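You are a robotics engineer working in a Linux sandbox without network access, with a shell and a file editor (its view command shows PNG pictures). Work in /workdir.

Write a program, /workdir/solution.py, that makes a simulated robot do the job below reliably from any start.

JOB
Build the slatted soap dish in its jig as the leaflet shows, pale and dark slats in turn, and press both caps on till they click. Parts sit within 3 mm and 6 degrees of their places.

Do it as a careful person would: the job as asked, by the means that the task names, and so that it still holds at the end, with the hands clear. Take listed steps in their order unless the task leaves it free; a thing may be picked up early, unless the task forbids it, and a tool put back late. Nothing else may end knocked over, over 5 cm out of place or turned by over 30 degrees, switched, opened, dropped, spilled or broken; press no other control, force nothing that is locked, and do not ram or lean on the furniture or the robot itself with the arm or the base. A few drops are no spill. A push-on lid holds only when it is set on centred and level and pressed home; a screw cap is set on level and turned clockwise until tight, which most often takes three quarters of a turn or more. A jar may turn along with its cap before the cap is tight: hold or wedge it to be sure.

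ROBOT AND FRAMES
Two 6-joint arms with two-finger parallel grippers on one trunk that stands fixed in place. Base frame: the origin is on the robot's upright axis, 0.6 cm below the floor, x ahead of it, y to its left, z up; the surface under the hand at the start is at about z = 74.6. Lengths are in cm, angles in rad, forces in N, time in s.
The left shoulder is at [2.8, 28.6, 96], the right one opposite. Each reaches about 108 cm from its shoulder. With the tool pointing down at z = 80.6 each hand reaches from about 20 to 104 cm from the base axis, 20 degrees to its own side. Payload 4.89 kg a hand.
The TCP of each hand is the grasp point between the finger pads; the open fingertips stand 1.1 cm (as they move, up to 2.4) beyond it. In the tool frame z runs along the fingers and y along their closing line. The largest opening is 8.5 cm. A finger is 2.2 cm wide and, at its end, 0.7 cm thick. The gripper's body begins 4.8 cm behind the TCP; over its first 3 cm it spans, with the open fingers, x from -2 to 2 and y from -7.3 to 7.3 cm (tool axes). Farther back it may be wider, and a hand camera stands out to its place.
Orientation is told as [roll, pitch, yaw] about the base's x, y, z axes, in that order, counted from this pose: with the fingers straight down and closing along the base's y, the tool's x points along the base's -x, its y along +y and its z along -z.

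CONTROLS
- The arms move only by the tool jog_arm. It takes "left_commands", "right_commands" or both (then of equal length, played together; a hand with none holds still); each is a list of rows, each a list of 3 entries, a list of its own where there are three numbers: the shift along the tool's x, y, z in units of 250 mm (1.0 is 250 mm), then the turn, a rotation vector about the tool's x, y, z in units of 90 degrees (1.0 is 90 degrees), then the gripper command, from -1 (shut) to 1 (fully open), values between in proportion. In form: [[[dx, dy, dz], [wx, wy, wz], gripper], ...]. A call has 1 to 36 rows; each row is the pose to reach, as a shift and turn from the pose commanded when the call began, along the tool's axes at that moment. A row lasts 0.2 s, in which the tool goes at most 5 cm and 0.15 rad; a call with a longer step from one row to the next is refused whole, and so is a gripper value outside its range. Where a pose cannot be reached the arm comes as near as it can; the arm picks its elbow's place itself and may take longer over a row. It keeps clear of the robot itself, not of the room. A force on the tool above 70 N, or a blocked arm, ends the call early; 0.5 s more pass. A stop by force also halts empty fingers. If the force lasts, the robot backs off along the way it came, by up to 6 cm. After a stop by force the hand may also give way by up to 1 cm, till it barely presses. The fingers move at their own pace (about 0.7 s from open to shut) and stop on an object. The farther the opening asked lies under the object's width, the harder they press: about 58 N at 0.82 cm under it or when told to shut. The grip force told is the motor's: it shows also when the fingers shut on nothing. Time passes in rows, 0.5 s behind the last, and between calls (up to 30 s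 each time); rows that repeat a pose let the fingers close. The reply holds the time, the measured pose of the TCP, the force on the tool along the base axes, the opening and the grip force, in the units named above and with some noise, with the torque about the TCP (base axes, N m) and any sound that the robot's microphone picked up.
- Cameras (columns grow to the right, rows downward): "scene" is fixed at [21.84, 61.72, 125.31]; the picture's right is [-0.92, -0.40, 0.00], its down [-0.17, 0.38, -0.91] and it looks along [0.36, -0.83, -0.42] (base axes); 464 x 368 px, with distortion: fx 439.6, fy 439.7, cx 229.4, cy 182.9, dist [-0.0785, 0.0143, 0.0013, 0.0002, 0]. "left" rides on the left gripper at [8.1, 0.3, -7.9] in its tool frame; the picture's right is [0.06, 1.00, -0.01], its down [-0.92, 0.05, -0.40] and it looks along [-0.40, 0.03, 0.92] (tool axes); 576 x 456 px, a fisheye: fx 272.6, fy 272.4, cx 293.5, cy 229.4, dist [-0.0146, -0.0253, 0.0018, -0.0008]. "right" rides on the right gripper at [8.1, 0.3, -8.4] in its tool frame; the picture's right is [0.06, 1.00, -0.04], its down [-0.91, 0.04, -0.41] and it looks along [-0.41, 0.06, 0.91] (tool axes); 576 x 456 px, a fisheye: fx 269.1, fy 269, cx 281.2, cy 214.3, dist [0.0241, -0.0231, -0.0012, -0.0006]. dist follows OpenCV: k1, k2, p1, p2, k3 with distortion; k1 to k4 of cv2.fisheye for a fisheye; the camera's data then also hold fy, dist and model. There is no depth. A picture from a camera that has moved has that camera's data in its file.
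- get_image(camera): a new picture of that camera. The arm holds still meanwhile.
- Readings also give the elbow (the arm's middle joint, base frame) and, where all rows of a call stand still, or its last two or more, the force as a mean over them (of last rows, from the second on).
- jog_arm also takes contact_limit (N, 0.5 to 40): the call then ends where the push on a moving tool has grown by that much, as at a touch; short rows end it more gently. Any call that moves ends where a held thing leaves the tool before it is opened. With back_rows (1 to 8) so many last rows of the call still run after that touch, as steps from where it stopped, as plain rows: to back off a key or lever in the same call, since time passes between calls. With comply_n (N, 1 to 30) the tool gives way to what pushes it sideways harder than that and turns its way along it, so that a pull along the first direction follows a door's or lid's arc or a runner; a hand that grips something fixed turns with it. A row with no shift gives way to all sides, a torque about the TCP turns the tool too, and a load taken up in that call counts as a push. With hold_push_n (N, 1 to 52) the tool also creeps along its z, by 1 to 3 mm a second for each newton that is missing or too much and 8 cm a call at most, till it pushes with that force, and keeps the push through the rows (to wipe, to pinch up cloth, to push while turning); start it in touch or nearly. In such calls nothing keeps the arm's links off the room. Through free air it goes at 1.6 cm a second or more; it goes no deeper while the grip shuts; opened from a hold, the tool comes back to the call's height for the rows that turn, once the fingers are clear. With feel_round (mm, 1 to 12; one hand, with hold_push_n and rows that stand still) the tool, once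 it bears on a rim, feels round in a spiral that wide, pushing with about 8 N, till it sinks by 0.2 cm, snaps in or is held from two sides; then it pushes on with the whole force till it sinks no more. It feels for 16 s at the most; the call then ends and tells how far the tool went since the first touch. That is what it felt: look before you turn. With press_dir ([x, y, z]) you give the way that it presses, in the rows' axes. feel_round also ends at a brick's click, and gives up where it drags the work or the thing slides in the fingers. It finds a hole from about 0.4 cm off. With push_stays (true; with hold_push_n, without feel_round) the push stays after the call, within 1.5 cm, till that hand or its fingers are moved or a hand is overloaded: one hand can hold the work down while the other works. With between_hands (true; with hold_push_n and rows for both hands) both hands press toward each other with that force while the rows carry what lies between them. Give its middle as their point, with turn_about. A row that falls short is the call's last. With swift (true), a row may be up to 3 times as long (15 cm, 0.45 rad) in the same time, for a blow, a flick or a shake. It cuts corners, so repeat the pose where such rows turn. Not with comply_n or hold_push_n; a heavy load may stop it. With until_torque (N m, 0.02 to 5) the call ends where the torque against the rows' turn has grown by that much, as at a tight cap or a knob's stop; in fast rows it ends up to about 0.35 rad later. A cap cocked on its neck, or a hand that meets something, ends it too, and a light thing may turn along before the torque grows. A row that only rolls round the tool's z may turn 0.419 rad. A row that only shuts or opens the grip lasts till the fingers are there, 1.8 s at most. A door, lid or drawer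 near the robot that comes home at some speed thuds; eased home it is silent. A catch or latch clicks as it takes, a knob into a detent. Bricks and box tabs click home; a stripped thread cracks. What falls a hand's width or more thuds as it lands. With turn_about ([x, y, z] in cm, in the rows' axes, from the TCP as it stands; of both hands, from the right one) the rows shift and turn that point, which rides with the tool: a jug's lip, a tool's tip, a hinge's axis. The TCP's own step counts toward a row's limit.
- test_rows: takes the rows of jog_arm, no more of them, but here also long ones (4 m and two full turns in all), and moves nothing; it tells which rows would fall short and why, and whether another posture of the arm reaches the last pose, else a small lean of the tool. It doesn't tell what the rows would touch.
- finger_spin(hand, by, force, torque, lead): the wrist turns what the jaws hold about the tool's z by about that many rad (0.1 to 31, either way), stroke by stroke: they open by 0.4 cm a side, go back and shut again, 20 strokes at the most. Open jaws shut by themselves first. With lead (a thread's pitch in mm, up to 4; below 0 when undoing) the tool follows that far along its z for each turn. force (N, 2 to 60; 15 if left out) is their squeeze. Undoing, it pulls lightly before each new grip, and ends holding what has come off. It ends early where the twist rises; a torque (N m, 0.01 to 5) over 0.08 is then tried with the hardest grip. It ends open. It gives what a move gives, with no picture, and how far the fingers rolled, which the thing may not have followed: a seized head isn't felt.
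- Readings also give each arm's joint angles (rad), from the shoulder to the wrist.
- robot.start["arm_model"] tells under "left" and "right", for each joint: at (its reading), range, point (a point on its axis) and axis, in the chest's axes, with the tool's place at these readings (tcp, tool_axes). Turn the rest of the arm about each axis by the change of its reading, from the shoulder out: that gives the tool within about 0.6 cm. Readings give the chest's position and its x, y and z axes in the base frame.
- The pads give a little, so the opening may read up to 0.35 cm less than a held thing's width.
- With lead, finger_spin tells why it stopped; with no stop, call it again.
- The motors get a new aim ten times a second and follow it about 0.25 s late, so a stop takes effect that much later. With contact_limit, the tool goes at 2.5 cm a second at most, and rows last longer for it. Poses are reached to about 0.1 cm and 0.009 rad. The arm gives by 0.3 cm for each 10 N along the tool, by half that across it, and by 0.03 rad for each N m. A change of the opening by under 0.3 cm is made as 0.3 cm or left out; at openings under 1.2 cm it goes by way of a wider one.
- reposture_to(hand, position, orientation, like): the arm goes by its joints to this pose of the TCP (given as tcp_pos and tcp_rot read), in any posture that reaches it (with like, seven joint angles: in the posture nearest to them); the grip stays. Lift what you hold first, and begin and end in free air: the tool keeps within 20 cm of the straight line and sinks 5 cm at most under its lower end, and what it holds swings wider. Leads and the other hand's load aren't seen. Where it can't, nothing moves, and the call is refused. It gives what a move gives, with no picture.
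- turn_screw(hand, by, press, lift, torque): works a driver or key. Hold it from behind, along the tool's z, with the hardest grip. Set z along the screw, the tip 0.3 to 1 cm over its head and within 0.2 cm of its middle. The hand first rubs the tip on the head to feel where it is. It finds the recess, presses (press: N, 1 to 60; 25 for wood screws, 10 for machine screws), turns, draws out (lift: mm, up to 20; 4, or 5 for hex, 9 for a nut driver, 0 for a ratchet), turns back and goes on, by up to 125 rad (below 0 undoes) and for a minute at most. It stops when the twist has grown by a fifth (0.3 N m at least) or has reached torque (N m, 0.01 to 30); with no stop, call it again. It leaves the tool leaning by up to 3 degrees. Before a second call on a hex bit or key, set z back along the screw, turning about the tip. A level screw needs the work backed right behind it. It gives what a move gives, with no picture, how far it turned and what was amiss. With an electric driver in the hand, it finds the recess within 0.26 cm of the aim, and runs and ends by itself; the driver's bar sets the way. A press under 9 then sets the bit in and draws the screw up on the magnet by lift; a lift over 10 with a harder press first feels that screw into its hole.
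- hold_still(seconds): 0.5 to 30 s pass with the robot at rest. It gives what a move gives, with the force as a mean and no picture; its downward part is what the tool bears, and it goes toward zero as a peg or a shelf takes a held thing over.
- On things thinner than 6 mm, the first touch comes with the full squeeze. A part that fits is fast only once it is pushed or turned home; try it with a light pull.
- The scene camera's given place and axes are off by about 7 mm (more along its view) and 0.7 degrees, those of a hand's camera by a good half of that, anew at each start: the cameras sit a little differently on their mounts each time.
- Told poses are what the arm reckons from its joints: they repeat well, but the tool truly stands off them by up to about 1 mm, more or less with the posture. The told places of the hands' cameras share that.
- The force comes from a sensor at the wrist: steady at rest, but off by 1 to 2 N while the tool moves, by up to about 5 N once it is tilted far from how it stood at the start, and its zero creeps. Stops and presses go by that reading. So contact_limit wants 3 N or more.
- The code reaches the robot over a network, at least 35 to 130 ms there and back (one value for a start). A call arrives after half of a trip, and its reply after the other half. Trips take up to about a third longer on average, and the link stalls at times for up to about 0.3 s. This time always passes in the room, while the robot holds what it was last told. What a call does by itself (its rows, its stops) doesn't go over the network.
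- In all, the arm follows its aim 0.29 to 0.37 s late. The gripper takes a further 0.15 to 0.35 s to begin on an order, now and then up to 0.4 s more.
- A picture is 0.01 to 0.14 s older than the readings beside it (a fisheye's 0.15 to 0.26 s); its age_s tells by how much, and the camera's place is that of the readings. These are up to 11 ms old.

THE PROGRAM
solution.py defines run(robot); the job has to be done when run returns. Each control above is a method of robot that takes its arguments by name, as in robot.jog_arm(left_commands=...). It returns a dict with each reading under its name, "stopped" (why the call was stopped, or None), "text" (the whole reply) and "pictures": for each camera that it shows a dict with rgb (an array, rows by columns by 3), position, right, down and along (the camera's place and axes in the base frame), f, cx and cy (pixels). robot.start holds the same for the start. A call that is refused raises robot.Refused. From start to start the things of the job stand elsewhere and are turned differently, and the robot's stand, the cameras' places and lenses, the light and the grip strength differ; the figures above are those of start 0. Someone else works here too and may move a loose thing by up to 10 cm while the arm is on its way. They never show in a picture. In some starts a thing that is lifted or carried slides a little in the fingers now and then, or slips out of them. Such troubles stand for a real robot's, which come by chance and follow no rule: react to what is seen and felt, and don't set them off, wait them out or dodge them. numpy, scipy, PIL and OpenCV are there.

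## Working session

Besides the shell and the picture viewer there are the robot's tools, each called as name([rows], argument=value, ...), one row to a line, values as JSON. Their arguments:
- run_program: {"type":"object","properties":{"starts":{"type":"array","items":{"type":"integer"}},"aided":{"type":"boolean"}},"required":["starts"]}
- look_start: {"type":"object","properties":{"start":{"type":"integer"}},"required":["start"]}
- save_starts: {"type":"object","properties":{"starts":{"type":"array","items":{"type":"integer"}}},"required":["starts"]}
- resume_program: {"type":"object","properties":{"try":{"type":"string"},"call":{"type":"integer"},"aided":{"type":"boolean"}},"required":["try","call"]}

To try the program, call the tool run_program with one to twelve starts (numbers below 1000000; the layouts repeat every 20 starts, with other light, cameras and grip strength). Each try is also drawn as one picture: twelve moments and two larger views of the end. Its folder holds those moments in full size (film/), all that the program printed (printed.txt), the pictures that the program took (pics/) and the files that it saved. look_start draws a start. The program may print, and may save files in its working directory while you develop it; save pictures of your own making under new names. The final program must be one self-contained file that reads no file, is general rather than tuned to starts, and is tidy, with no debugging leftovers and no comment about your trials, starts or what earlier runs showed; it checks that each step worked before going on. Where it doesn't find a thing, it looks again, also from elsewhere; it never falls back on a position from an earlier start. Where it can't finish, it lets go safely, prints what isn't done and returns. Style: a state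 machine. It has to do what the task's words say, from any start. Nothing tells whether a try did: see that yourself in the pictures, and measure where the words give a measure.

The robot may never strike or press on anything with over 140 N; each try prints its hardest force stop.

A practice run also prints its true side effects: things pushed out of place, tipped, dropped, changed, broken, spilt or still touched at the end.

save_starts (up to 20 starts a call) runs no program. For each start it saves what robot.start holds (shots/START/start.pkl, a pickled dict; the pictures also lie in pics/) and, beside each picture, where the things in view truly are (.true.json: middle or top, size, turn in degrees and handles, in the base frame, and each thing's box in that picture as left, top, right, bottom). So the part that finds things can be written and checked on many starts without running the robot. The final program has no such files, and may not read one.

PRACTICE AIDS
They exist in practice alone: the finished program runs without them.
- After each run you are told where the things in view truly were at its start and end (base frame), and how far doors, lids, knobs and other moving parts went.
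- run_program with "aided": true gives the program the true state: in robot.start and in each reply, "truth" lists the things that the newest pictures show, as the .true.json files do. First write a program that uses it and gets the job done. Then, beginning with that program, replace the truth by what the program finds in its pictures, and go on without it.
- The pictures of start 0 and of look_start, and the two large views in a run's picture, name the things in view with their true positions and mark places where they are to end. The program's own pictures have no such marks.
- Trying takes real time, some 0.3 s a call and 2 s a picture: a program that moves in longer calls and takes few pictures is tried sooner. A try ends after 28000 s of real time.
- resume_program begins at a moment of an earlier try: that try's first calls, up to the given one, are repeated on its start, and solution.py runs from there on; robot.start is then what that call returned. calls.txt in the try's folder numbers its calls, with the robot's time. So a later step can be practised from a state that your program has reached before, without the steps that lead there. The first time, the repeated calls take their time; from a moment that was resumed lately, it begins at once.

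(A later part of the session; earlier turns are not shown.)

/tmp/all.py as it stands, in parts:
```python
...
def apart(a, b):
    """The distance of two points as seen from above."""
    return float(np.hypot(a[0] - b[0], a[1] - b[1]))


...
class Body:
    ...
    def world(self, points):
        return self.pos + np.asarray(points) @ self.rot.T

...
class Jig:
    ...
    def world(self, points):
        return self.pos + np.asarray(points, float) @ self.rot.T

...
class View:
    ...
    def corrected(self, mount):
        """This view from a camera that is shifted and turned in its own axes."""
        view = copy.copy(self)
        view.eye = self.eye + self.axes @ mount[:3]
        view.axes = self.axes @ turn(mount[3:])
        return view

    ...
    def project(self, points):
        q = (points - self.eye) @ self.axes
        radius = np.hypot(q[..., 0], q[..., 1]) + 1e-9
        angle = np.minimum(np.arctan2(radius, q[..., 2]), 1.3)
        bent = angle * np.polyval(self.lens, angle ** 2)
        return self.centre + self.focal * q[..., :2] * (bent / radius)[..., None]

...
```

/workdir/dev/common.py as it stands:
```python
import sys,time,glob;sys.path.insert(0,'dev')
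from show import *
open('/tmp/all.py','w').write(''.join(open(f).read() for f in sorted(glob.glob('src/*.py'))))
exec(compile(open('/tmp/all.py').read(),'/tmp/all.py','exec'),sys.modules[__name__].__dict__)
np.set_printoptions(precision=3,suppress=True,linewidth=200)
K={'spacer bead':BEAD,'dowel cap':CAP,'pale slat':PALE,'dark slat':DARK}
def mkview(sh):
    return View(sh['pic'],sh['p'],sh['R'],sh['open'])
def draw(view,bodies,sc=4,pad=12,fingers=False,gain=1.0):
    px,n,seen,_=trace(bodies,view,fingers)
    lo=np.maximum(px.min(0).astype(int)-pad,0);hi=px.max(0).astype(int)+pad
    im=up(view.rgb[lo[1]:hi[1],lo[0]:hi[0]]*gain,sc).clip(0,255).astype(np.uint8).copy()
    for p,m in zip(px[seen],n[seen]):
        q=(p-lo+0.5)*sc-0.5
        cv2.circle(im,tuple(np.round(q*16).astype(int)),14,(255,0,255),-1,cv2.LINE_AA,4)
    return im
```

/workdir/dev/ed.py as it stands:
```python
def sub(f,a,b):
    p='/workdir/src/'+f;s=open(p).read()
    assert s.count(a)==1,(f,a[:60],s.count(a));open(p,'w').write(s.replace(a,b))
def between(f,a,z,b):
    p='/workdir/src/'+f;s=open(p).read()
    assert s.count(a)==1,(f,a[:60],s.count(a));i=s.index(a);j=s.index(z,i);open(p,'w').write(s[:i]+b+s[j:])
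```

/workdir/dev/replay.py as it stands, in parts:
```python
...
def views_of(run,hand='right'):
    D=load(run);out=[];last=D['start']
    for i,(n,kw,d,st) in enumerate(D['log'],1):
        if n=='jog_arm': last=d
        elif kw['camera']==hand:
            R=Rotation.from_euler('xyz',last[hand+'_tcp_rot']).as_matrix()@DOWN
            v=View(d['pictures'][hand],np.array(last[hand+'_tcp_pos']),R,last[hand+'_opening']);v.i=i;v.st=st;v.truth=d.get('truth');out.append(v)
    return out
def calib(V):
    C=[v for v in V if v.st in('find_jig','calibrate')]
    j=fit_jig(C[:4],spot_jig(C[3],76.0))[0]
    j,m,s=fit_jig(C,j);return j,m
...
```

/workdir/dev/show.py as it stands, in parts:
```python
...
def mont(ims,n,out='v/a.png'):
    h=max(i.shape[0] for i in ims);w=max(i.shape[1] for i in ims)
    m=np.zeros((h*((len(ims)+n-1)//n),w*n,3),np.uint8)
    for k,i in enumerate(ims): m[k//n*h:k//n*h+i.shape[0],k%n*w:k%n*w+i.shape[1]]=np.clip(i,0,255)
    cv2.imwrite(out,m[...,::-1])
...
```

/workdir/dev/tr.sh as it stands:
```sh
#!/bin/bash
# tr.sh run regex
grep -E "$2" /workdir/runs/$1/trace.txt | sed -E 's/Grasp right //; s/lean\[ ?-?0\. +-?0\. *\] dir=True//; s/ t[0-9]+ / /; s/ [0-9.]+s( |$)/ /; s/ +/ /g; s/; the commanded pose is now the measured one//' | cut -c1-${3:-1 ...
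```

run_program(starts=[103,106,107,110,116,117], aided=true)

```text
start 103: the program ran to its end; ended at 1245 s after 717 calls; force stops 0; side effects: none; picture: runs/012_start103/film.png
truly, at the start (base frame, cm): spacer bead middle [65.8, 31.8, 74.4], turned -150.0 degrees; spacer bead middle [85.5, -3.0, 74.4], turned -168.0 degrees; pale slat middle [72.8, -29.1, 74.4], turned 47.0 degrees; spacer bead middle [62.3, 3.4, 74.4], turned -85.0 degrees; spacer bead middle [61.9, -1.1, 74.4], turned 178.0 degrees; dark slat middle [57.2, -12.3, 74.4], turned -173.0 degrees; spacer bead middle [57.3, -8.7, 74.4], turned -92.0 degrees; spacer bead middle [76.4, 33.2, 74.4], turned -168.0 degrees; pale slat middle [82.5, -14.5, 74.4], turned 16.0 degrees; spacer bead middle [81.1, -2.9, 74.4], turned 114.0 degrees; spacer bead middle [80.9, 13.4, 74.4], turned 24.0 degrees; dark slat middle [82.0, -23.9, 74.4], turned -27.0 degrees; dowel cap middle [65.9, -2.7, 74.6], turned 8.0 degrees; dowel cap middle [59.7, 32.9, 74.6], turned -21.0 degrees; dowelled slat middle [73.0, -5.3, 79.2], turned -88.0 degrees; soap dish work board middle [73.0, -5.3, 74.2], turned -88.0 degrees
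truly, at the end (base frame, cm): spacer bead middle [73.2, -9.2, 81.4], turned -138.0 degrees; pale slat middle [73.1, -5.3, 80.5], turned 92.0 degrees; dark slat middle [73.1, -5.3, 82.4], turned -88.0 degrees; spacer bead middle [72.9, -1.4, 81.4], turned -155.0 degrees; pale slat middle [73.1, -5.3, 76.9], turned 93.0 degrees; dark slat middle [73.1, -5.3, 78.7], turned -88.0 degrees; dowel cap middle [72.9, -1.4, 83.7], turned 28.0 degrees; dowel cap middle [73.2, -9.2, 83.7], turned 161.0 degrees
jig at [73.   -5.33 73.91], scale 0.970
step 1: bead in place
step 2, GRASP: the bead is not in the fingers
step 2: bead in place
step 3: pale slat in place
step 4: bead in place
step 5: bead in place
step 6: dark slat in place
step 7: bead in place
step 8: bead in place
step 9: pale slat in place
step 10, SET_DOWN: stopped in row 4 (right hand): the held thing left the tool; the commanded pose is now the measured one
step 10: bead in place
step 11: bead in place
step 12: dark slat in place
step 13, AIM: stopped in row 16 (right hand): the held thing left the tool; the commanded pose is now the measured one
step 13, THREAD: the cap did not go on
step 13, THREAD: the cap did not go on
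step 13: cap in place
step 14, THREAD: the cap did not go on
step 14, THREAD: the cap did not go on
step 14, THREAD: the cap did not go on
step 14: cap in place
The soap dish is built.

start 106: the program ran to its end; ended at 752 s after 398 calls; force stops 0; side effects: none; picture: runs/012_start106/film.png
truly, at the start (base frame, cm): spacer bead middle [86.5, -30.8, 75.1], turned 172.0 degrees; spacer bead middle [75.9, -22.6, 75.1], turned 89.0 degrees; pale slat middle [64.7, -34.8, 75.1], turned -95.0 degrees; spacer bead middle [73.9, -28.5, 75.1], turned -177.0 degrees; spacer bead middle [87.7, -19.6, 75.1], turned -51.0 degrees; dark slat middle [68.3, -52.1, 75.1], turned 146.0 degrees; spacer bead middle [86.5, -25.2, 75.1], turned -140.0 degrees; spacer bead middle [88.6, -14.2, 75.1], turned -4.0 degrees; pale slat middle [86.6, -39.3, 75.1], turned 139.0 degrees; spacer bead middle [86.3, 9.1, 75.1], turned -128.0 degrees; spacer bead middle [94.1, -9.4, 75.1], turned 0.0 degrees; dark slat middle [94.4, -50.1, 75.1], turned -122.0 degrees; dowel cap middle [73.7, -16.9, 75.3], turned -37.0 degrees; dowel cap middle [88.7, -10.7, 75.3], turned -7.0 degrees; dowelled slat middle [82.3, -21.5, 79.9], turned -94.0 degrees; soap dish work board middle [82.3, -21.5, 74.8], turned -94.0 degrees
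truly, at the end (base frame, cm): spacer bead middle [82.6, -17.6, 76.6], turned 154.0 degrees; spacer bead middle [82.0, -25.5, 76.6], turned 150.0 degrees; pale slat middle [82.4, -21.6, 81.3], turned -94.0 degrees; spacer bead middle [82.6, -17.6, 80.4], turned 179.0 degrees; spacer bead middle [82.0, -25.5, 78.5], turned 19.0 degrees; dark slat middle [68.3, -52.1, 75.1], turned 146.0 degrees; spacer bead middle [86.5, -25.2, 75.1], turned -140.0 degrees; spacer bead middle [82.7, -17.6, 78.5], turned -142.0 degrees; pale slat middle [82.3, -21.6, 77.6], turned 86.0 degrees; spacer bead middle [82.6, -17.6, 82.3], turned -73.0 degrees; dark slat middle [82.3, -21.5, 79.5], turned -94.0 degrees; dowel cap middle [73.7, -16.9, 75.3], turned -37.0 degrees; dowel cap middle [88.7, -10.7, 75.3], turned -7.0 degrees
jig at [ 82.3  -21.51  74.61], scale 0.992
step 1: bead in place
step 2: bead in place
step 3: pale slat in place
step 4: bead in place
step 5: bead in place
step 6: dark slat in place
step 7: bead in place
step 8: bead in place
step 9: pale slat in place
step 10, AIM: stopped in row 7 (right hand): the held thing left the tool; the commanded pose is now the measured one
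step 10: bead in place
Not done: no bead was found that could be taken; still to go on: bead, dark slat, cap, cap

start 107: the program ran to its end; ended at 702 s after 402 calls; force stops 0; side effects: none; picture: runs/012_start107/film.png
truly, at the start (base frame, cm): spacer bead middle [59.3, -9.4, 75.5], turned 75.0 degrees; spacer bead middle [84.5, -18.5, 75.5], turned 25.0 degrees; pale slat middle [59.8, -28.1, 75.5], turned 89.0 degrees; spacer bead middle [62.7, -35.8, 75.5], turned 51.0 degrees; spacer bead middle [74.1, 9.7, 75.5], turned 104.0 degrees; dark slat middle [84.9, -32.4, 75.5], turned -113.0 degrees; spacer bead middle [57.8, -17.5, 75.5], turned -21.0 degrees; spacer bead middle [57.8, 7.2, 75.5], turned -30.0 degrees; pale slat middle [54.0, -42.5, 75.2], turned -58.0 degrees; spacer bead middle [70.0, -9.9, 75.5], turned 112.0 degrees; spacer bead middle [66.8, -10.3, 75.5], turned 24.0 degrees; dark slat middle [75.4, -44.4, 75.5], turned 165.0 degrees; dowel cap middle [77.0, -31.2, 75.7], turned 100.0 degrees; dowel cap middle [60.4, -3.0, 75.7], turned 58.0 degrees; dowelled slat middle [72.9, -25.3, 80.2], turned -91.0 degrees; soap dish work board middle [72.9, -25.3, 75.2], turned -91.0 degrees
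truly, at the end (base frame, cm): spacer bead middle [72.9, -29.2, 80.7], turned 73.0 degrees; pale slat middle [72.9, -25.3, 77.9], turned 89.0 degrees; spacer bead middle [73.0, -21.4, 77.0], turned 57.0 degrees; spacer bead middle [73.0, -21.4, 82.5], turned 105.0 degrees; dark slat middle [73.0, -25.2, 79.8], turned -91.0 degrees; spacer bead middle [73.0, -21.4, 80.7], turned -23.0 degrees; spacer bead middle [72.9, -29.1, 82.5], turned -30.0 degrees; pale slat middle [73.0, -25.3, 81.6], turned -91.0 degrees; spacer bead middle [73.0, -21.4, 78.8], turned 157.0 degrees; spacer bead middle [72.8, -29.2, 78.8], turned 21.0 degrees; dark slat middle [72.9, -25.3, 83.4], turned -91.0 degrees; dowel cap middle [73.0, -21.4, 84.8], turned 78.0 degrees; dowel cap middle [72.9, -29.2, 84.8], turned 59.0 degrees
jig at [ 72.82 -25.18  75.  ], scale 0.973
step 1: bead in place
step 2: bead in place
step 3: pale slat in place
step 4: bead in place
step 5: bead in place
step 6: dark slat in place
step 7: bead in place
step 8: bead in place
step 9: pale slat in place
step 10: bead in place
step 11: bead in place
step 12: dark slat in place
step 13: cap in place
step 14: cap in place
The soap dish is built.

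start 110: the program ran to its end; ended at 786 s after 435 calls; force stops 0; side effects: none; picture: runs/012_start110/film.png
truly, at the start (base frame, cm): spacer bead middle [62.7, -28.8, 74.8], turned -103.0 degrees; spacer bead middle [71.2, 9.2, 74.8], turned 109.0 degrees; pale slat middle [82.8, -26.3, 74.8], turned 80.0 degrees; spacer bead middle [81.2, -11.7, 74.8], turned -12.0 degrees; spacer bead middle [67.7, -31.5, 74.8], turned 32.0 degrees; dark slat middle [60.1, -50.3, 74.8], turned 154.0 degrees; spacer bead middle [83.2, 9.8, 74.8], turned 81.0 degrees; spacer bead middle [66.5, 8.3, 74.8], turned -170.0 degrees; pale slat middle [84.8, -43.3, 74.8], turned 142.0 degrees; spacer bead middle [69.1, -16.4, 74.8], turned 138.0 degrees; spacer bead middle [81.0, 6.7, 74.8], turned 89.0 degrees; dark slat middle [73.8, -46.4, 74.8], turned -35.0 degrees; dowel cap middle [64.1, -9.1, 75.0], turned 81.0 degrees; dowel cap middle [78.9, -1.2, 75.0], turned 104.0 degrees; dowelled slat middle [77.6, -26.7, 79.5], turned -96.0 degrees; soap dish work board middle [77.6, -26.7, 74.5], turned -96.0 degrees
truly, at the end (base frame, cm): spacer bead middle [77.2, -30.6, 78.1], turned -110.0 degrees; spacer bead middle [77.2, -30.5, 79.9], turned 104.0 degrees; pale slat middle [77.6, -26.8, 80.8], turned 84.0 degrees; spacer bead middle [78.0, -23.0, 78.1], turned -20.0 degrees; spacer bead middle [78.0, -23.0, 76.3], turned 18.0 degrees; dark slat middle [77.6, -26.8, 82.6], turned -96.0 degrees; spacer bead middle [77.3, -30.6, 81.7], turned 75.0 degrees; spacer bead middle [78.1, -23.0, 81.7], turned -176.0 degrees; pale slat middle [77.6, -26.8, 77.2], turned 84.0 degrees; spacer bead middle [77.2, -30.5, 76.3], turned 134.0 degrees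; spacer bead middle [78.1, -23.0, 79.9], turned 83.0 degrees; dark slat middle [77.6, -26.8, 79.0], turned 84.0 degrees; dowel cap middle [78.0, -23.0, 83.9], turned 75.0 degrees; dowel cap middle [77.2, -30.6, 83.9], turned 98.0 degrees
jig at [ 77.57 -26.74  74.38], scale 0.955
step 1: bead in place
step 2: bead in place
step 3: pale slat in place
step 4, GRASP: the bead is no longer where it was
step 4: bead in place
step 5: bead in place
step 6: dark slat in place
step 7: bead in place
step 8: bead in place
step 9: pale slat in place
step 10: bead in place
step 11: bead in place
step 12: dark slat in place
step 13: cap in place
step 14: cap in place
The soap dish is built.

start 116: the program ran to its end; ended at 1086 s after 634 calls; force stops 0; side effects: none; picture: runs/012_start116/film.png
truly, at the start (base frame, cm): spacer bead middle [92.6, -13.0, 75.4], turned 85.0 degrees; spacer bead middle [66.3, -28.0, 74.8], turned -86.0 degrees; pale slat middle [91.9, -23.0, 75.4], turned -168.0 degrees; spacer bead middle [82.2, 17.9, 75.4], turned 88.0 degrees; spacer bead middle [95.6, 13.4, 75.4], turned -5.0 degrees; dark slat middle [97.5, -34.1, 75.4], turned 105.0 degrees; spacer bead middle [90.2, 5.1, 75.4], turned -103.0 degrees; spacer bead middle [77.7, 22.9, 75.4], turned 167.0 degrees; pale slat middle [72.6, -9.0, 75.4], turned 106.0 degrees; spacer bead middle [64.4, -3.4, 74.6], turned -48.0 degrees; spacer bead middle [92.9, 20.4, 75.4], turned 137.0 degrees; dark slat middle [66.1, -42.1, 75.1], turned 105.0 degrees; dowel cap middle [77.5, 15.2, 75.6], turned 179.0 degrees; dowel cap middle [86.2, 20.8, 75.6], turned 150.0 degrees; dowelled slat middle [83.3, -14.3, 80.0], turned -89.0 degrees; soap dish work board middle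 [83.3, -14.3, 75.2], turned -89.0 degrees
truly, at the end (base frame, cm): pale slat middle [83.4, -14.3, 81.3], turned -89.0 degrees; dark slat middle [83.4, -14.3, 79.5], turned 91.0 degrees; pale slat middle [83.3, -14.3, 77.8], turned 90.0 degrees; spacer bead middle [83.4, -10.5, 82.2], turned 138.0 degrees; dark slat middle [83.3, -14.2, 83.0], turned 91.0 degrees; dowel cap middle [83.3, -10.5, 84.3], turned 180.0 degrees; dowel cap middle [83.4, -18.0, 84.3], turned 151.0 degrees
jig at [ 83.28 -14.31  74.93], scale 0.935
step 1: bead in place
step 2: bead in place
step 3: pale slat in place
step 4: bead in place
step 5: bead in place
step 6: dark slat in place
step 7: bead in place
step 8: bead in place
step 9: pale slat in place
step 10: bead in place
step 11: bead in place
step 12: dark slat in place
step 13: cap in place
step 14: cap in place
The soap dish is built.

start 117: the program ran to its end; ended at 753 s after 437 calls; force stops 0; side effects: none; picture: runs/012_start117/film.png
truly, at the start (base frame, cm): spacer bead middle [60.3, 10.6, 75.1], turned -104.0 degrees; spacer bead middle [77.4, 1.4, 75.1], turned 145.0 degrees; pale slat middle [79.8, -19.5, 75.2], turned -75.0 degrees; spacer bead middle [54.2, 29.0, 75.1], turned 144.0 degrees; spacer bead middle [66.2, 7.6, 75.1], turned -51.0 degrees; dark slat middle [57.9, -31.6, 75.2], turned 107.0 degrees; spacer bead middle [63.8, 16.8, 75.1], turned 162.0 degrees; spacer bead middle [65.8, 34.0, 75.1], turned -59.0 degrees; pale slat middle [72.8, -9.2, 75.2], turned -81.0 degrees; spacer bead middle [51.6, 25.1, 75.1], turned -125.0 degrees; spacer bead middle [52.9, 19.1, 75.1], turned 106.0 degrees; dark slat middle [52.8, -3.3, 75.2], turned 94.0 degrees;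 dowel cap middle [65.7, 13.7, 75.3], turned 95.0 degrees; dowel cap middle [52.6, 13.5, 75.3], turned 169.0 degrees; dowelled slat middle [67.9, -3.4, 79.8], turned -86.0 degrees; soap dish work board middle [67.9, -3.4, 74.9], turned -86.0 degrees
truly, at the end (base frame, cm): spacer bead middle [68.0, 0.6, 78.5], turned -129.0 degrees; spacer bead middle [68.4, -7.2, 76.6], turned 159.0 degrees; pale slat middle [68.1, -3.3, 77.6], turned -87.0 degrees; spacer bead middle [68.0, 0.6, 82.1], turned 148.0 degrees; spacer bead middle [67.9, 0.5, 76.6], turned -21.0 degrees; dark slat middle [68.1, -3.3, 83.0], turned 93.0 degrees; spacer bead middle [68.4, -7.1, 78.5], turned 163.0 degrees; spacer bead middle [68.4, -7.1, 82.1], turned -62.0 degrees; pale slat middle [68.2, -3.2, 81.2], turned -86.0 degrees; spacer bead middle [68.4, -7.1, 80.3], turned -121.0 degrees; spacer bead middle [68.0, 0.6, 80.3], turned 117.0 degrees; dark slat middle [68.1, -3.3, 79.4], turned 94.0 degrees; dowel cap middle [67.9, 0.6, 84.3], turned 100.0 degrees; dowel cap middle [68.4, -7.1, 84.3], turned 172.0 degrees
jig at [67.94 -3.33 74.64], scale 0.967
step 1: bead in place
step 2: bead in place
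step 3: pale slat in place
step 4, GRASP: the bead is no longer where it was
step 4: bead in place
step 5: bead in place
step 6: dark slat in place
step 7: bead in place
step 8: bead in place
step 9: pale slat in place
step 10: bead in place
step 11: bead in place
step 12: dark slat in place
step 13: cap in place
step 14: cap in place
The soap dish is built.
```

```bash
cd /workdir; dev/tr.sh 012_start106 'inspect|shove|search' 150 | head -40; echo; dev/tr.sh 012_start103 ' s1[34] (insp|gra|aim|thr|pre|set)|heard' 200
```

```text
#27 s1 search->CHOOSE {'bead': 8, 'pale slat': 2, 'dark slat': 2, 'cap': 2}
#39 s1 inspect->GRASP bead [ 4.88 -8.92 0.42] c0.0 yaw1.8 err[-0.02 -0.01 0.07] tilt 0/0
#62 s2 inspect->GRASP bead [-6.2 -1.63 0.41] c0.1 yaw0.5 err[-0.03 -0.07 0.08] tilt 0/0
#85 s3 inspect->CHOOSE cap [ 2.62 -6.64 1.91] c1.8 yaw1.6 err[ 10.58 -11.52 -1.22] tilt 0/0
#89 s3 inspect->CHOOSE pale slat [ 5.69 -17.49 0.5 ] c0.1 yaw2.4 err[ 0.06 -0.04 -0. ] tilt 0/0
#93 s3 inspect->GRASP pale slat [ 5.61 -17.42 0.51] c0.1 yaw2.4 err[-0.04 0.01 -0.02] tilt 0/0
#116 s4 inspect->GRASP bead [5.7 7.78 0.42] c0.3 yaw-2.4 err[ 0.01 -0.04 0.08] tilt 0/0
#142 s5 inspect->GRASP bead [5.29 2.33 0.4 ] c0.6 yaw0.3 err[-0.05 0.02 0.09] tilt 0/0
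#165 s6 inspect->GRASP dark slat [ 14.14 -27.6 0.5 ] c0.0 yaw1.0 err[ 0.01 0.05 -0.01] tilt 0/0
#189 s7 inspect->GRASP bead [-7.8 -7.63 0.42] c0.0 yaw1.6 err[ 0.01 -0.03 0.07] tilt 0/0
#212 s8 inspect->GRASP bead [10.88 12.97 0.42] c3.6 yaw0.0 lean[ 0. -0.3] dir=False err[-0.04 -0. 0.08] tilt 0/0
#228 s8 inspect->GRASP bead [ 1.9 14. 0.41] c0.0 yaw1.8 err[-0.02 0.02 0.08] tilt 0/0
#251 s9 inspect->GRASP pale slat [-16.47 -14.63 0.44] c0.0 yaw1.5 err[ 0.03 -0.06 0.05] tilt 0/0
#274 s10 inspect->GRASP bead [ 1.71 30.78 0.44] c3.6 yaw-0.0 lean[ 0. -0.3] dir=False err[-0.02 -0.06 0.06] tilt 0/0
#289 s10 inspect->GRASP bead [-6.07 25.98 0.42] c0.0 yaw1.6 err[ 0.03 -0.05 0.07] tilt 0/0
#303 s10 search->CHOOSE {'bead': 2, 'pale slat': 0, 'dark slat': 1, 'cap': 2}
#315 s10 inspect->GRASP bead [-6.05 26.04 0.38] c0.0 yaw1.6 err[-0.04 0.03 0.11] tilt 0/0
#338 s11 search->CHOOSE {'bead': 1, 'pale slat': 0, 'dark slat': 1, 'cap': 2}
#350 s11 search->CHOOSE {'bead': 1, 'pale slat': 0, 'dark slat': 1, 'cap': 2}
#368 s11 search->CHOOSE {'bead': 1, 'pale slat': 0, 'dark slat': 1, 'cap': 2}
#380 s11 search->CHOOSE {'bead': 1, 'pale slat': 0, 'dark slat': 1, 'cap': 2}
#398 s11 search->FINISH {'bead': 1, 'pale slat': 0, 'dark slat': 1, 'cap': 2}

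 #299 stopped in row 4 (right hand): the held thing left the tool heard=None 
#423 s13 inspect->GRASP cap [-7.01 2.85 0.67] c0.1 yaw0.5 err[ 0.04 -0.02 0.02] tilt 0/0
#427 s13 grasp->AIM held[0.06 0. 1.84] op1.52
 #435 stopped in row 16 (right hand): the held thing left the tool heard=thud 
#435 s13 aim->stopped in row 16 (right hand): the held thing left the tool held[0.06 0. 1.84] op0.0 err[ -1.57 -1.99 -12.25] tilt 0/0 jig[72.99 -5.31] [ 0.03 -0.05 0.01 -0.05] [[73.1, -5.4]]
#449 s13 inspect->GRASP cap [-6.99 -2.15 0.78] c7.1 yaw1.1 lean[ 0. -0.6] dir=False err[0.11 0.02 0.01] tilt 97/86
#453 s13 grasp->SET_DOWN held[0.22 0. 2.19] op1.48
#461 s13 set_down->CHOOSE 
#466 s13 inspect->GRASP cap [-12.29 2.32 0.64] c0.0 yaw1.6 err[-0.22 0.27 0.05] tilt 0/180
#470 s13 grasp->AIM held[0.06 0. 1.86] op1.56
#478 s13 aim->THREAD held[ 0.11 -0.02 1.86] op1.56 err[-0.2 0.01 0.08] tilt 0/180 jig[73. -5.32] [ 0.02 -0.05 0.02 -0.06] [[73.1, -5.4]]
#480 s13 thread->the cap did not go on 13.53/-0 13.11/-0 12.70/0 12.32/1* 12.32/1*
#486 s13 aim->THREAD held[ 0.09 -0. 1.86] op1.56 err[-0.19 -0. 0.05] tilt 0/180 jig[72.98 -5.3 ] [ 0.04 -0.05 0.02 -0.06] [[73.1, -5.4]]
#488 s13 thread->the cap did not go on 13.52/1 13.08/0 12.70/-0 12.31/1* 12.31/1*
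#494 s13 set_down->CHOOSE 
#498 s13 inspect->GRASP cap [10.01 1.81 0.64] c9.1 yaw1.6 lean[ 0. -0.6] dir=False err[-0.02 -0.01 0.05] tilt 180/180
#502 s13 grasp->SET_DOWN held[0.05 0. 2.48] op1.56
#510 s13 set_down->CHOOSE 
#515 s13 inspect->GRASP cap [ 9.79 -11.44 0.77] c7.1 yaw1.6 lean[ 0. -0.6] dir=False err[-0.07 -0.04 0.02] tilt 86/86
#519 s13 grasp->SET_DOWN held[0.28 0. 2.18] op1.52
#527 s13 set_down->CHOOSE 
#532 s13 inspect->GRASP cap [ 11.99 -15.99 0.65] c0.0 yaw1.6 err[-0.02 -0.01 0.04] tilt 0/0
#536 s13 grasp->AIM held[-0.02 0. 1.83] op1.52
#544 s13 aim->THREAD held[ 0.06 -0.02 1.86] op1.52 err[-0.01 0.02 0.02] tilt 0/0 jig[73.01 -5.32] [ 0.04 -0.05 0.02 -0.06] [[73.1, -5.4]]
#546 s13 thread->SEAT 13.53/-0 13.12/0 12.66/0 12.19/1* 11.68/5
 #568 None heard=snap 
#553 s13 press->CHECK 14.79/-0 14.79/0 14.14/0 13.40/0 12.90/2* 12.88/4 12.87/6 12.85/8 12.83/11 12.82/13 12.81/17 12.80/19 12.80/21 12.78/24 12.78/26 12.69/28 14.73/-1
#584 s14 inspect->GRASP cap [-11.72 38.38 0.78] c7.1 yaw1.6 lean[ 0. -0.6] dir=False err[-0.04 -0.34 -0.09] tilt 95/0
#588 s14 grasp->SET_DOWN held[0.21 0. 2.21] op1.52
#596 s14 set_down->CHOOSE 
#601 s14 inspect->GRASP cap [-9.97 29.98 0.64] c0.0 yaw1.6 err[ 0.06 -0.04 0.15] tilt 0/87
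#606 s14 grasp->AIM held[0.01 0. 1.88] op1.76
#614 s14 aim->THREAD held[-0.03 -0.03 1.88] op1.76 err[-0.1 -0.12 0.15] tilt 0/88 jig[73. -5.29] [0. 0. 0.05 0.04] [[73.1, -5.3]]
#616 s14 thread->the cap did not go on 13.50/-1 13.14/-1 12.76/0 12.31/0* 12.30/1*
#622 s14 aim->THREAD held[-0.08 -0.06 1.88] op1.76 err[-0.08 -0.06 0.22] tilt 0/88 jig[73.02 -5.31] [0. 0. 0.04 0.04] [[73.1, -5.3]]
#624 s14 thread->the cap did not go on 13.47/0 13.18/-0 12.65/-0 12.27/0* 12.27/1*
#630 s14 aim->SET_DOWN held[-0.08 -0.06 1.88] op1.76 err[-0.15 -0.05 0.18] tilt 0/88 jig[73.02 -5.31] [0. 0. 0.04 0.04] [[73.1, -5.3]]
#632 s14 set_down->CHOOSE 
#636 s14 inspect->GRASP cap [-9.97 3.56 0.72] c7.0 yaw0.0 lean[ 0. -0.6] dir=False err[-0.04 -0.02 0.07] tilt 87/86
#640 s14 grasp->SET_DOWN held[0.24 0. 2.26] op1.52
#648 s14 set_down->CHOOSE 
#653 s14 inspect->GRASP cap [-9.86 0.06 0.67] c0.0 yaw1.6 err[-0.05 0.03 0.02] tilt 0/0
#657 s14 grasp->AIM held[-0.03 0. 1.84] op1.52
#665 s14 aim->THREAD held[-0.01 0.01 1.84] op1.52 err[-0.02 0.05 -0. ] tilt 0/0 jig[73. -5.32] [0. 0. 0.05 0.04] [[73.1, -5.3]]
#667 s14 thread->the cap did not go on 13.43/-0 13.13/-0 12.67/-1 12.20/-0* 12.15/0*
#673 s14 set_down->CHOOSE 
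#677 s14 inspect->GRASP cap [ 9.98 -1.88 0.65] c0.0 yaw1.6 err[-0.09 -0.04 0.04] tilt 0/0
#681 s14 grasp->AIM held[-0.01 0. 1.83] op1.52
#689 s14 aim->THREAD held[ 0.03 -0.03 1.83] op1.52 err[ 0.02 -0.05 0.02] tilt 0/0 jig[73.04 -5.31] [0. 0. 0.04 0.04] [[73.1, -5.3]]
#691 s14 thread->SEAT 13.48/-0 13.11/-0 12.63/-0 12.17/0* 11.66/6
 #713 None heard=snap 
#698 s14 press->CHECK 14.84/-1 14.85/-1 14.05/-1 13.29/-0 12.89/1* 12.88/4 12.87/6 12.85/8 12.83/11 12.83/13 12.82/15 12.81/18 12.80/20 12.79/24 12.78/26 12.69/27 14.80/-1
```

```bash
cd /workdir; dev/tr.sh 012_start117 'aim|thread|seat|set_down' 200 | head -50
```

```text
#51 s1 aim->THREAD held[ 0.07 -0. 2.07] op1.52 err[-0.08 0.04 0.05] tilt 0/0 jig[67.94 -3.28] [-0. -0.02 -0.02 -0. ] [[67.9, -3.4]]
#53 s1 thread->SEAT 13.48/1 13.10/0 12.60/0 11.36/0
#57 s1 seat->CHECK 4.96/1* 4.96/0 14.79/-0
#74 s2 aim->THREAD held[ 0.02 -0.01 2.07] op1.52 err[-0.08 0.02 0.08] tilt 0/0 jig[67.94 -3.32] [-0.01 -0.03 -0.02 -0.05] [[67.9, -3.4]]
#76 s2 thread->SEAT 13.47/0 13.08/0 12.68/0 11.34/0
#80 s2 seat->CHECK 4.94/1* 4.95/-0 14.76/-0
#96 s3 aim->THREAD held[-0.06 -0.01 2.01] op1.92 err[-0.05 -0. 0.13] tilt 0/0 jig[68.03 -3.34] [-0.02 -0.07 -0.03 -0.06] [[68.0, -3.4]]
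#98 s3 thread->SEAT 13.48/0 13.07/0 12.69/0 11.37/0
#102 s3 seat->CHECK 4.84/1* 4.84/-0 14.79/-0
#139 s4 aim->THREAD held[-0.01 0.02 2.06] op1.56 err[ 0. 0.02 -0.02] tilt 0/0 jig[68.04 -3.31] [-0.01 -0.05 -0.03 -0.05] [[68.0, -3.4]]
#141 s4 thread->SEAT 13.44/0 13.04/0 12.74/0 11.43/0
#145 s4 seat->CHECK 5.90/1* 5.90/0 14.77/-0
#161 s5 aim->THREAD held[ 0.02 -0.01 2. ] op1.44 err[-0.03 0.02 -0.01] tilt 0/0 jig[68.1 -3.28] [ 0.04 -0.07 -0.03 -0.05] [[68.1, -3.4]]
#163 s5 thread->SEAT 13.41/0 13.00/0 12.60/0 11.33/0
#167 s5 seat->CHECK 5.81/2* 5.81/0 14.73/-0
#183 s6 aim->THREAD held[-0.14 0.01 2.01] op1.92 err[-0.07 0.01 0.1 ] tilt 0/0 jig[68.09 -3.3 ] [ 0.04 -0.05 -0.04 -0.02] [[68.1, -3.4]]
#185 s6 thread->SEAT 13.47/0 13.06/0 12.62/0 11.38/1
#189 s6 seat->CHECK 6.67/2* 6.68/0 14.76/0
#206 s7 aim->THREAD held[0.08 0. 2.06] op1.44 err[-0.07 -0.04 -0.01] tilt 0/0 jig[68.11 -3.3 ] [ 0.04 -0.02 -0.04 -0.03] [[68.1, -3.4]]
#208 s7 thread->SEAT 13.44/0 13.03/0 12.67/0 11.41/0
#212 s7 seat->CHECK 7.70/2* 7.70/-0 14.77/0
#229 s8 aim->THREAD held[0.04 0.01 2.08] op1.52 err[-0.03 0.01 -0.02] tilt 0/0 jig[68.11 -3.3 ] [ 0.03 -0.02 -0.04 -0.02] [[68.1, -3.3]]
#231 s8 thread->SEAT 13.48/0 13.09/0 12.69/0 11.36/0
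#235 s8 seat->CHECK 7.71/1* 7.71/0 14.77/-0
#252 s9 set_down->CHOOSE 
#269 s9 aim->THREAD held[-0.01 0.01 2.07] op1.92 err[-0.04 0.04 0.11] tilt 0/0 jig[68.1 -3.32] [ 0.06 0.02 -0.04 0.01] [[68.1, -3.3]]
#271 s9 thread->SEAT 13.56/-0 13.07/0 12.77/-0 11.45/-0
#275 s9 seat->CHECK 8.55/1* 8.55/0 14.72/-0
#292 s10 aim->THREAD held[ 0.12 -0.01 2.05] op1.52 err[ 0.04 -0. -0.06] tilt 0/0 jig[68.1 -3.33] [ 0.04 0.03 -0.03 0.01] [[68.1, -3.3]]
#294 s10 thread->SEAT 13.41/0 13.06/0 12.67/-0 11.38/0
#298 s10 seat->CHECK 9.54/1* 9.54/-0 14.74/-0
#315 s11 set_down->CHOOSE 
#331 s11 aim->THREAD held[-0.04 0.01 2.06] op1.44 err[-0.02 -0.04 0.08] tilt 0/1 jig[68.12 -3.3 ] [ 0.04 0.01 -0.03 0.01] [[68.1, -3.3]]
#333 s11 thread->SEAT 13.46/0 13.07/0 12.67/0 11.32/0
#337 s11 seat->CHECK 9.51/1* 9.51/-0 14.80/0
#354 s12 aim->THREAD held[-0.1 0. 2.1] op1.92 err[-0.12 0.02 0.09] tilt 0/0 jig[68.11 -3.31] [ 0.05 0.03 -0.02 0.03] [[68.1, -3.3]]
#356 s12 thread->SEAT 13.55/0 13.14/0 12.73/0 11.48/-0
#360 s12 seat->CHECK 10.37/1* 10.37/0 14.74/-0
#377 s13 aim->THREAD held[0. 0.03 1.85] op1.52 err[-0.01 0.04 0.06] tilt 0/0 jig[68.1 -3.32] [ 0.03 -0.03 -0.02 -0.04] [[68.1, -3.4]]
#379 s13 thread->SEAT 13.44/-0 13.04/-0 12.68/0 11.65/1*
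#383 s13 seat->PRESS 11.66/0 14.77/-0
#414 s14 aim->THREAD held[-0.01 0.04 1.87] op1.52 err[-0. 0.03 0.02] tilt 0/0 jig[68.1 -3.3] [0. 0. 0.03 0. ] [[68.1, -3.3]]
#416 s14 thread->SEAT 13.50/-0 13.14/-0 12.64/0 11.64/1*
#420 s14 seat->PRESS 11.64/-0 14.79/-0
```

```bash
cd /workdir
cat > dev/t20.py <<'EOF'
from replay import *
ims=[]
for run,calls in (('012_start103',(449,466,498,515,532,584,601,636,653)),('012_start106',(85,))):
    V=views_of(run);j,m=calib(V)
    for c in calls:
        W=[v.corrected(m) for v in V if v.i>=c and v.st=='inspect'][:2]
        for v in W:
            t=min([t for t in v.truth if t['name']=='dowel cap'],key=lambda t:apart(t['centre'],v.tcp)+50*(t['centre'][2]>j.pos[2]+5))
            c3=np.array(t['centre']) if run[-1]=='3' else j.world([2.62,-6.64,1.9])
            x,y=v.project(c3).astype(int);im=up(v.rgb[y-20:y+20,x-20:x+20],5).clip(0,255).astype(np.uint8).copy()
            cv2.putText(im,f"{c} {t['tilt']} d{np.linalg.norm(c3-v.eye):.0f}",(2,14),0,0.5,(255,255,0));ims.append(im)
    print(t)
mont(ims,6)
EOF
python dev/t20.py
```

```text
{'name': 'dowel cap', 'centre': [63.2, -5.7, 74.6], 'size': [1.6, 1.6, 1.3], 'yaw': 156.0, 'tilt': 0, 'foot_top_z': [74.0, 75.3]}
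{'name': 'dowel cap', 'centre': [73.7, -16.9, 75.3], 'size': [1.6, 1.6, 1.3], 'yaw': -37.0, 'tilt': 0, 'foot_top_z': [74.6, 76.0]}
```

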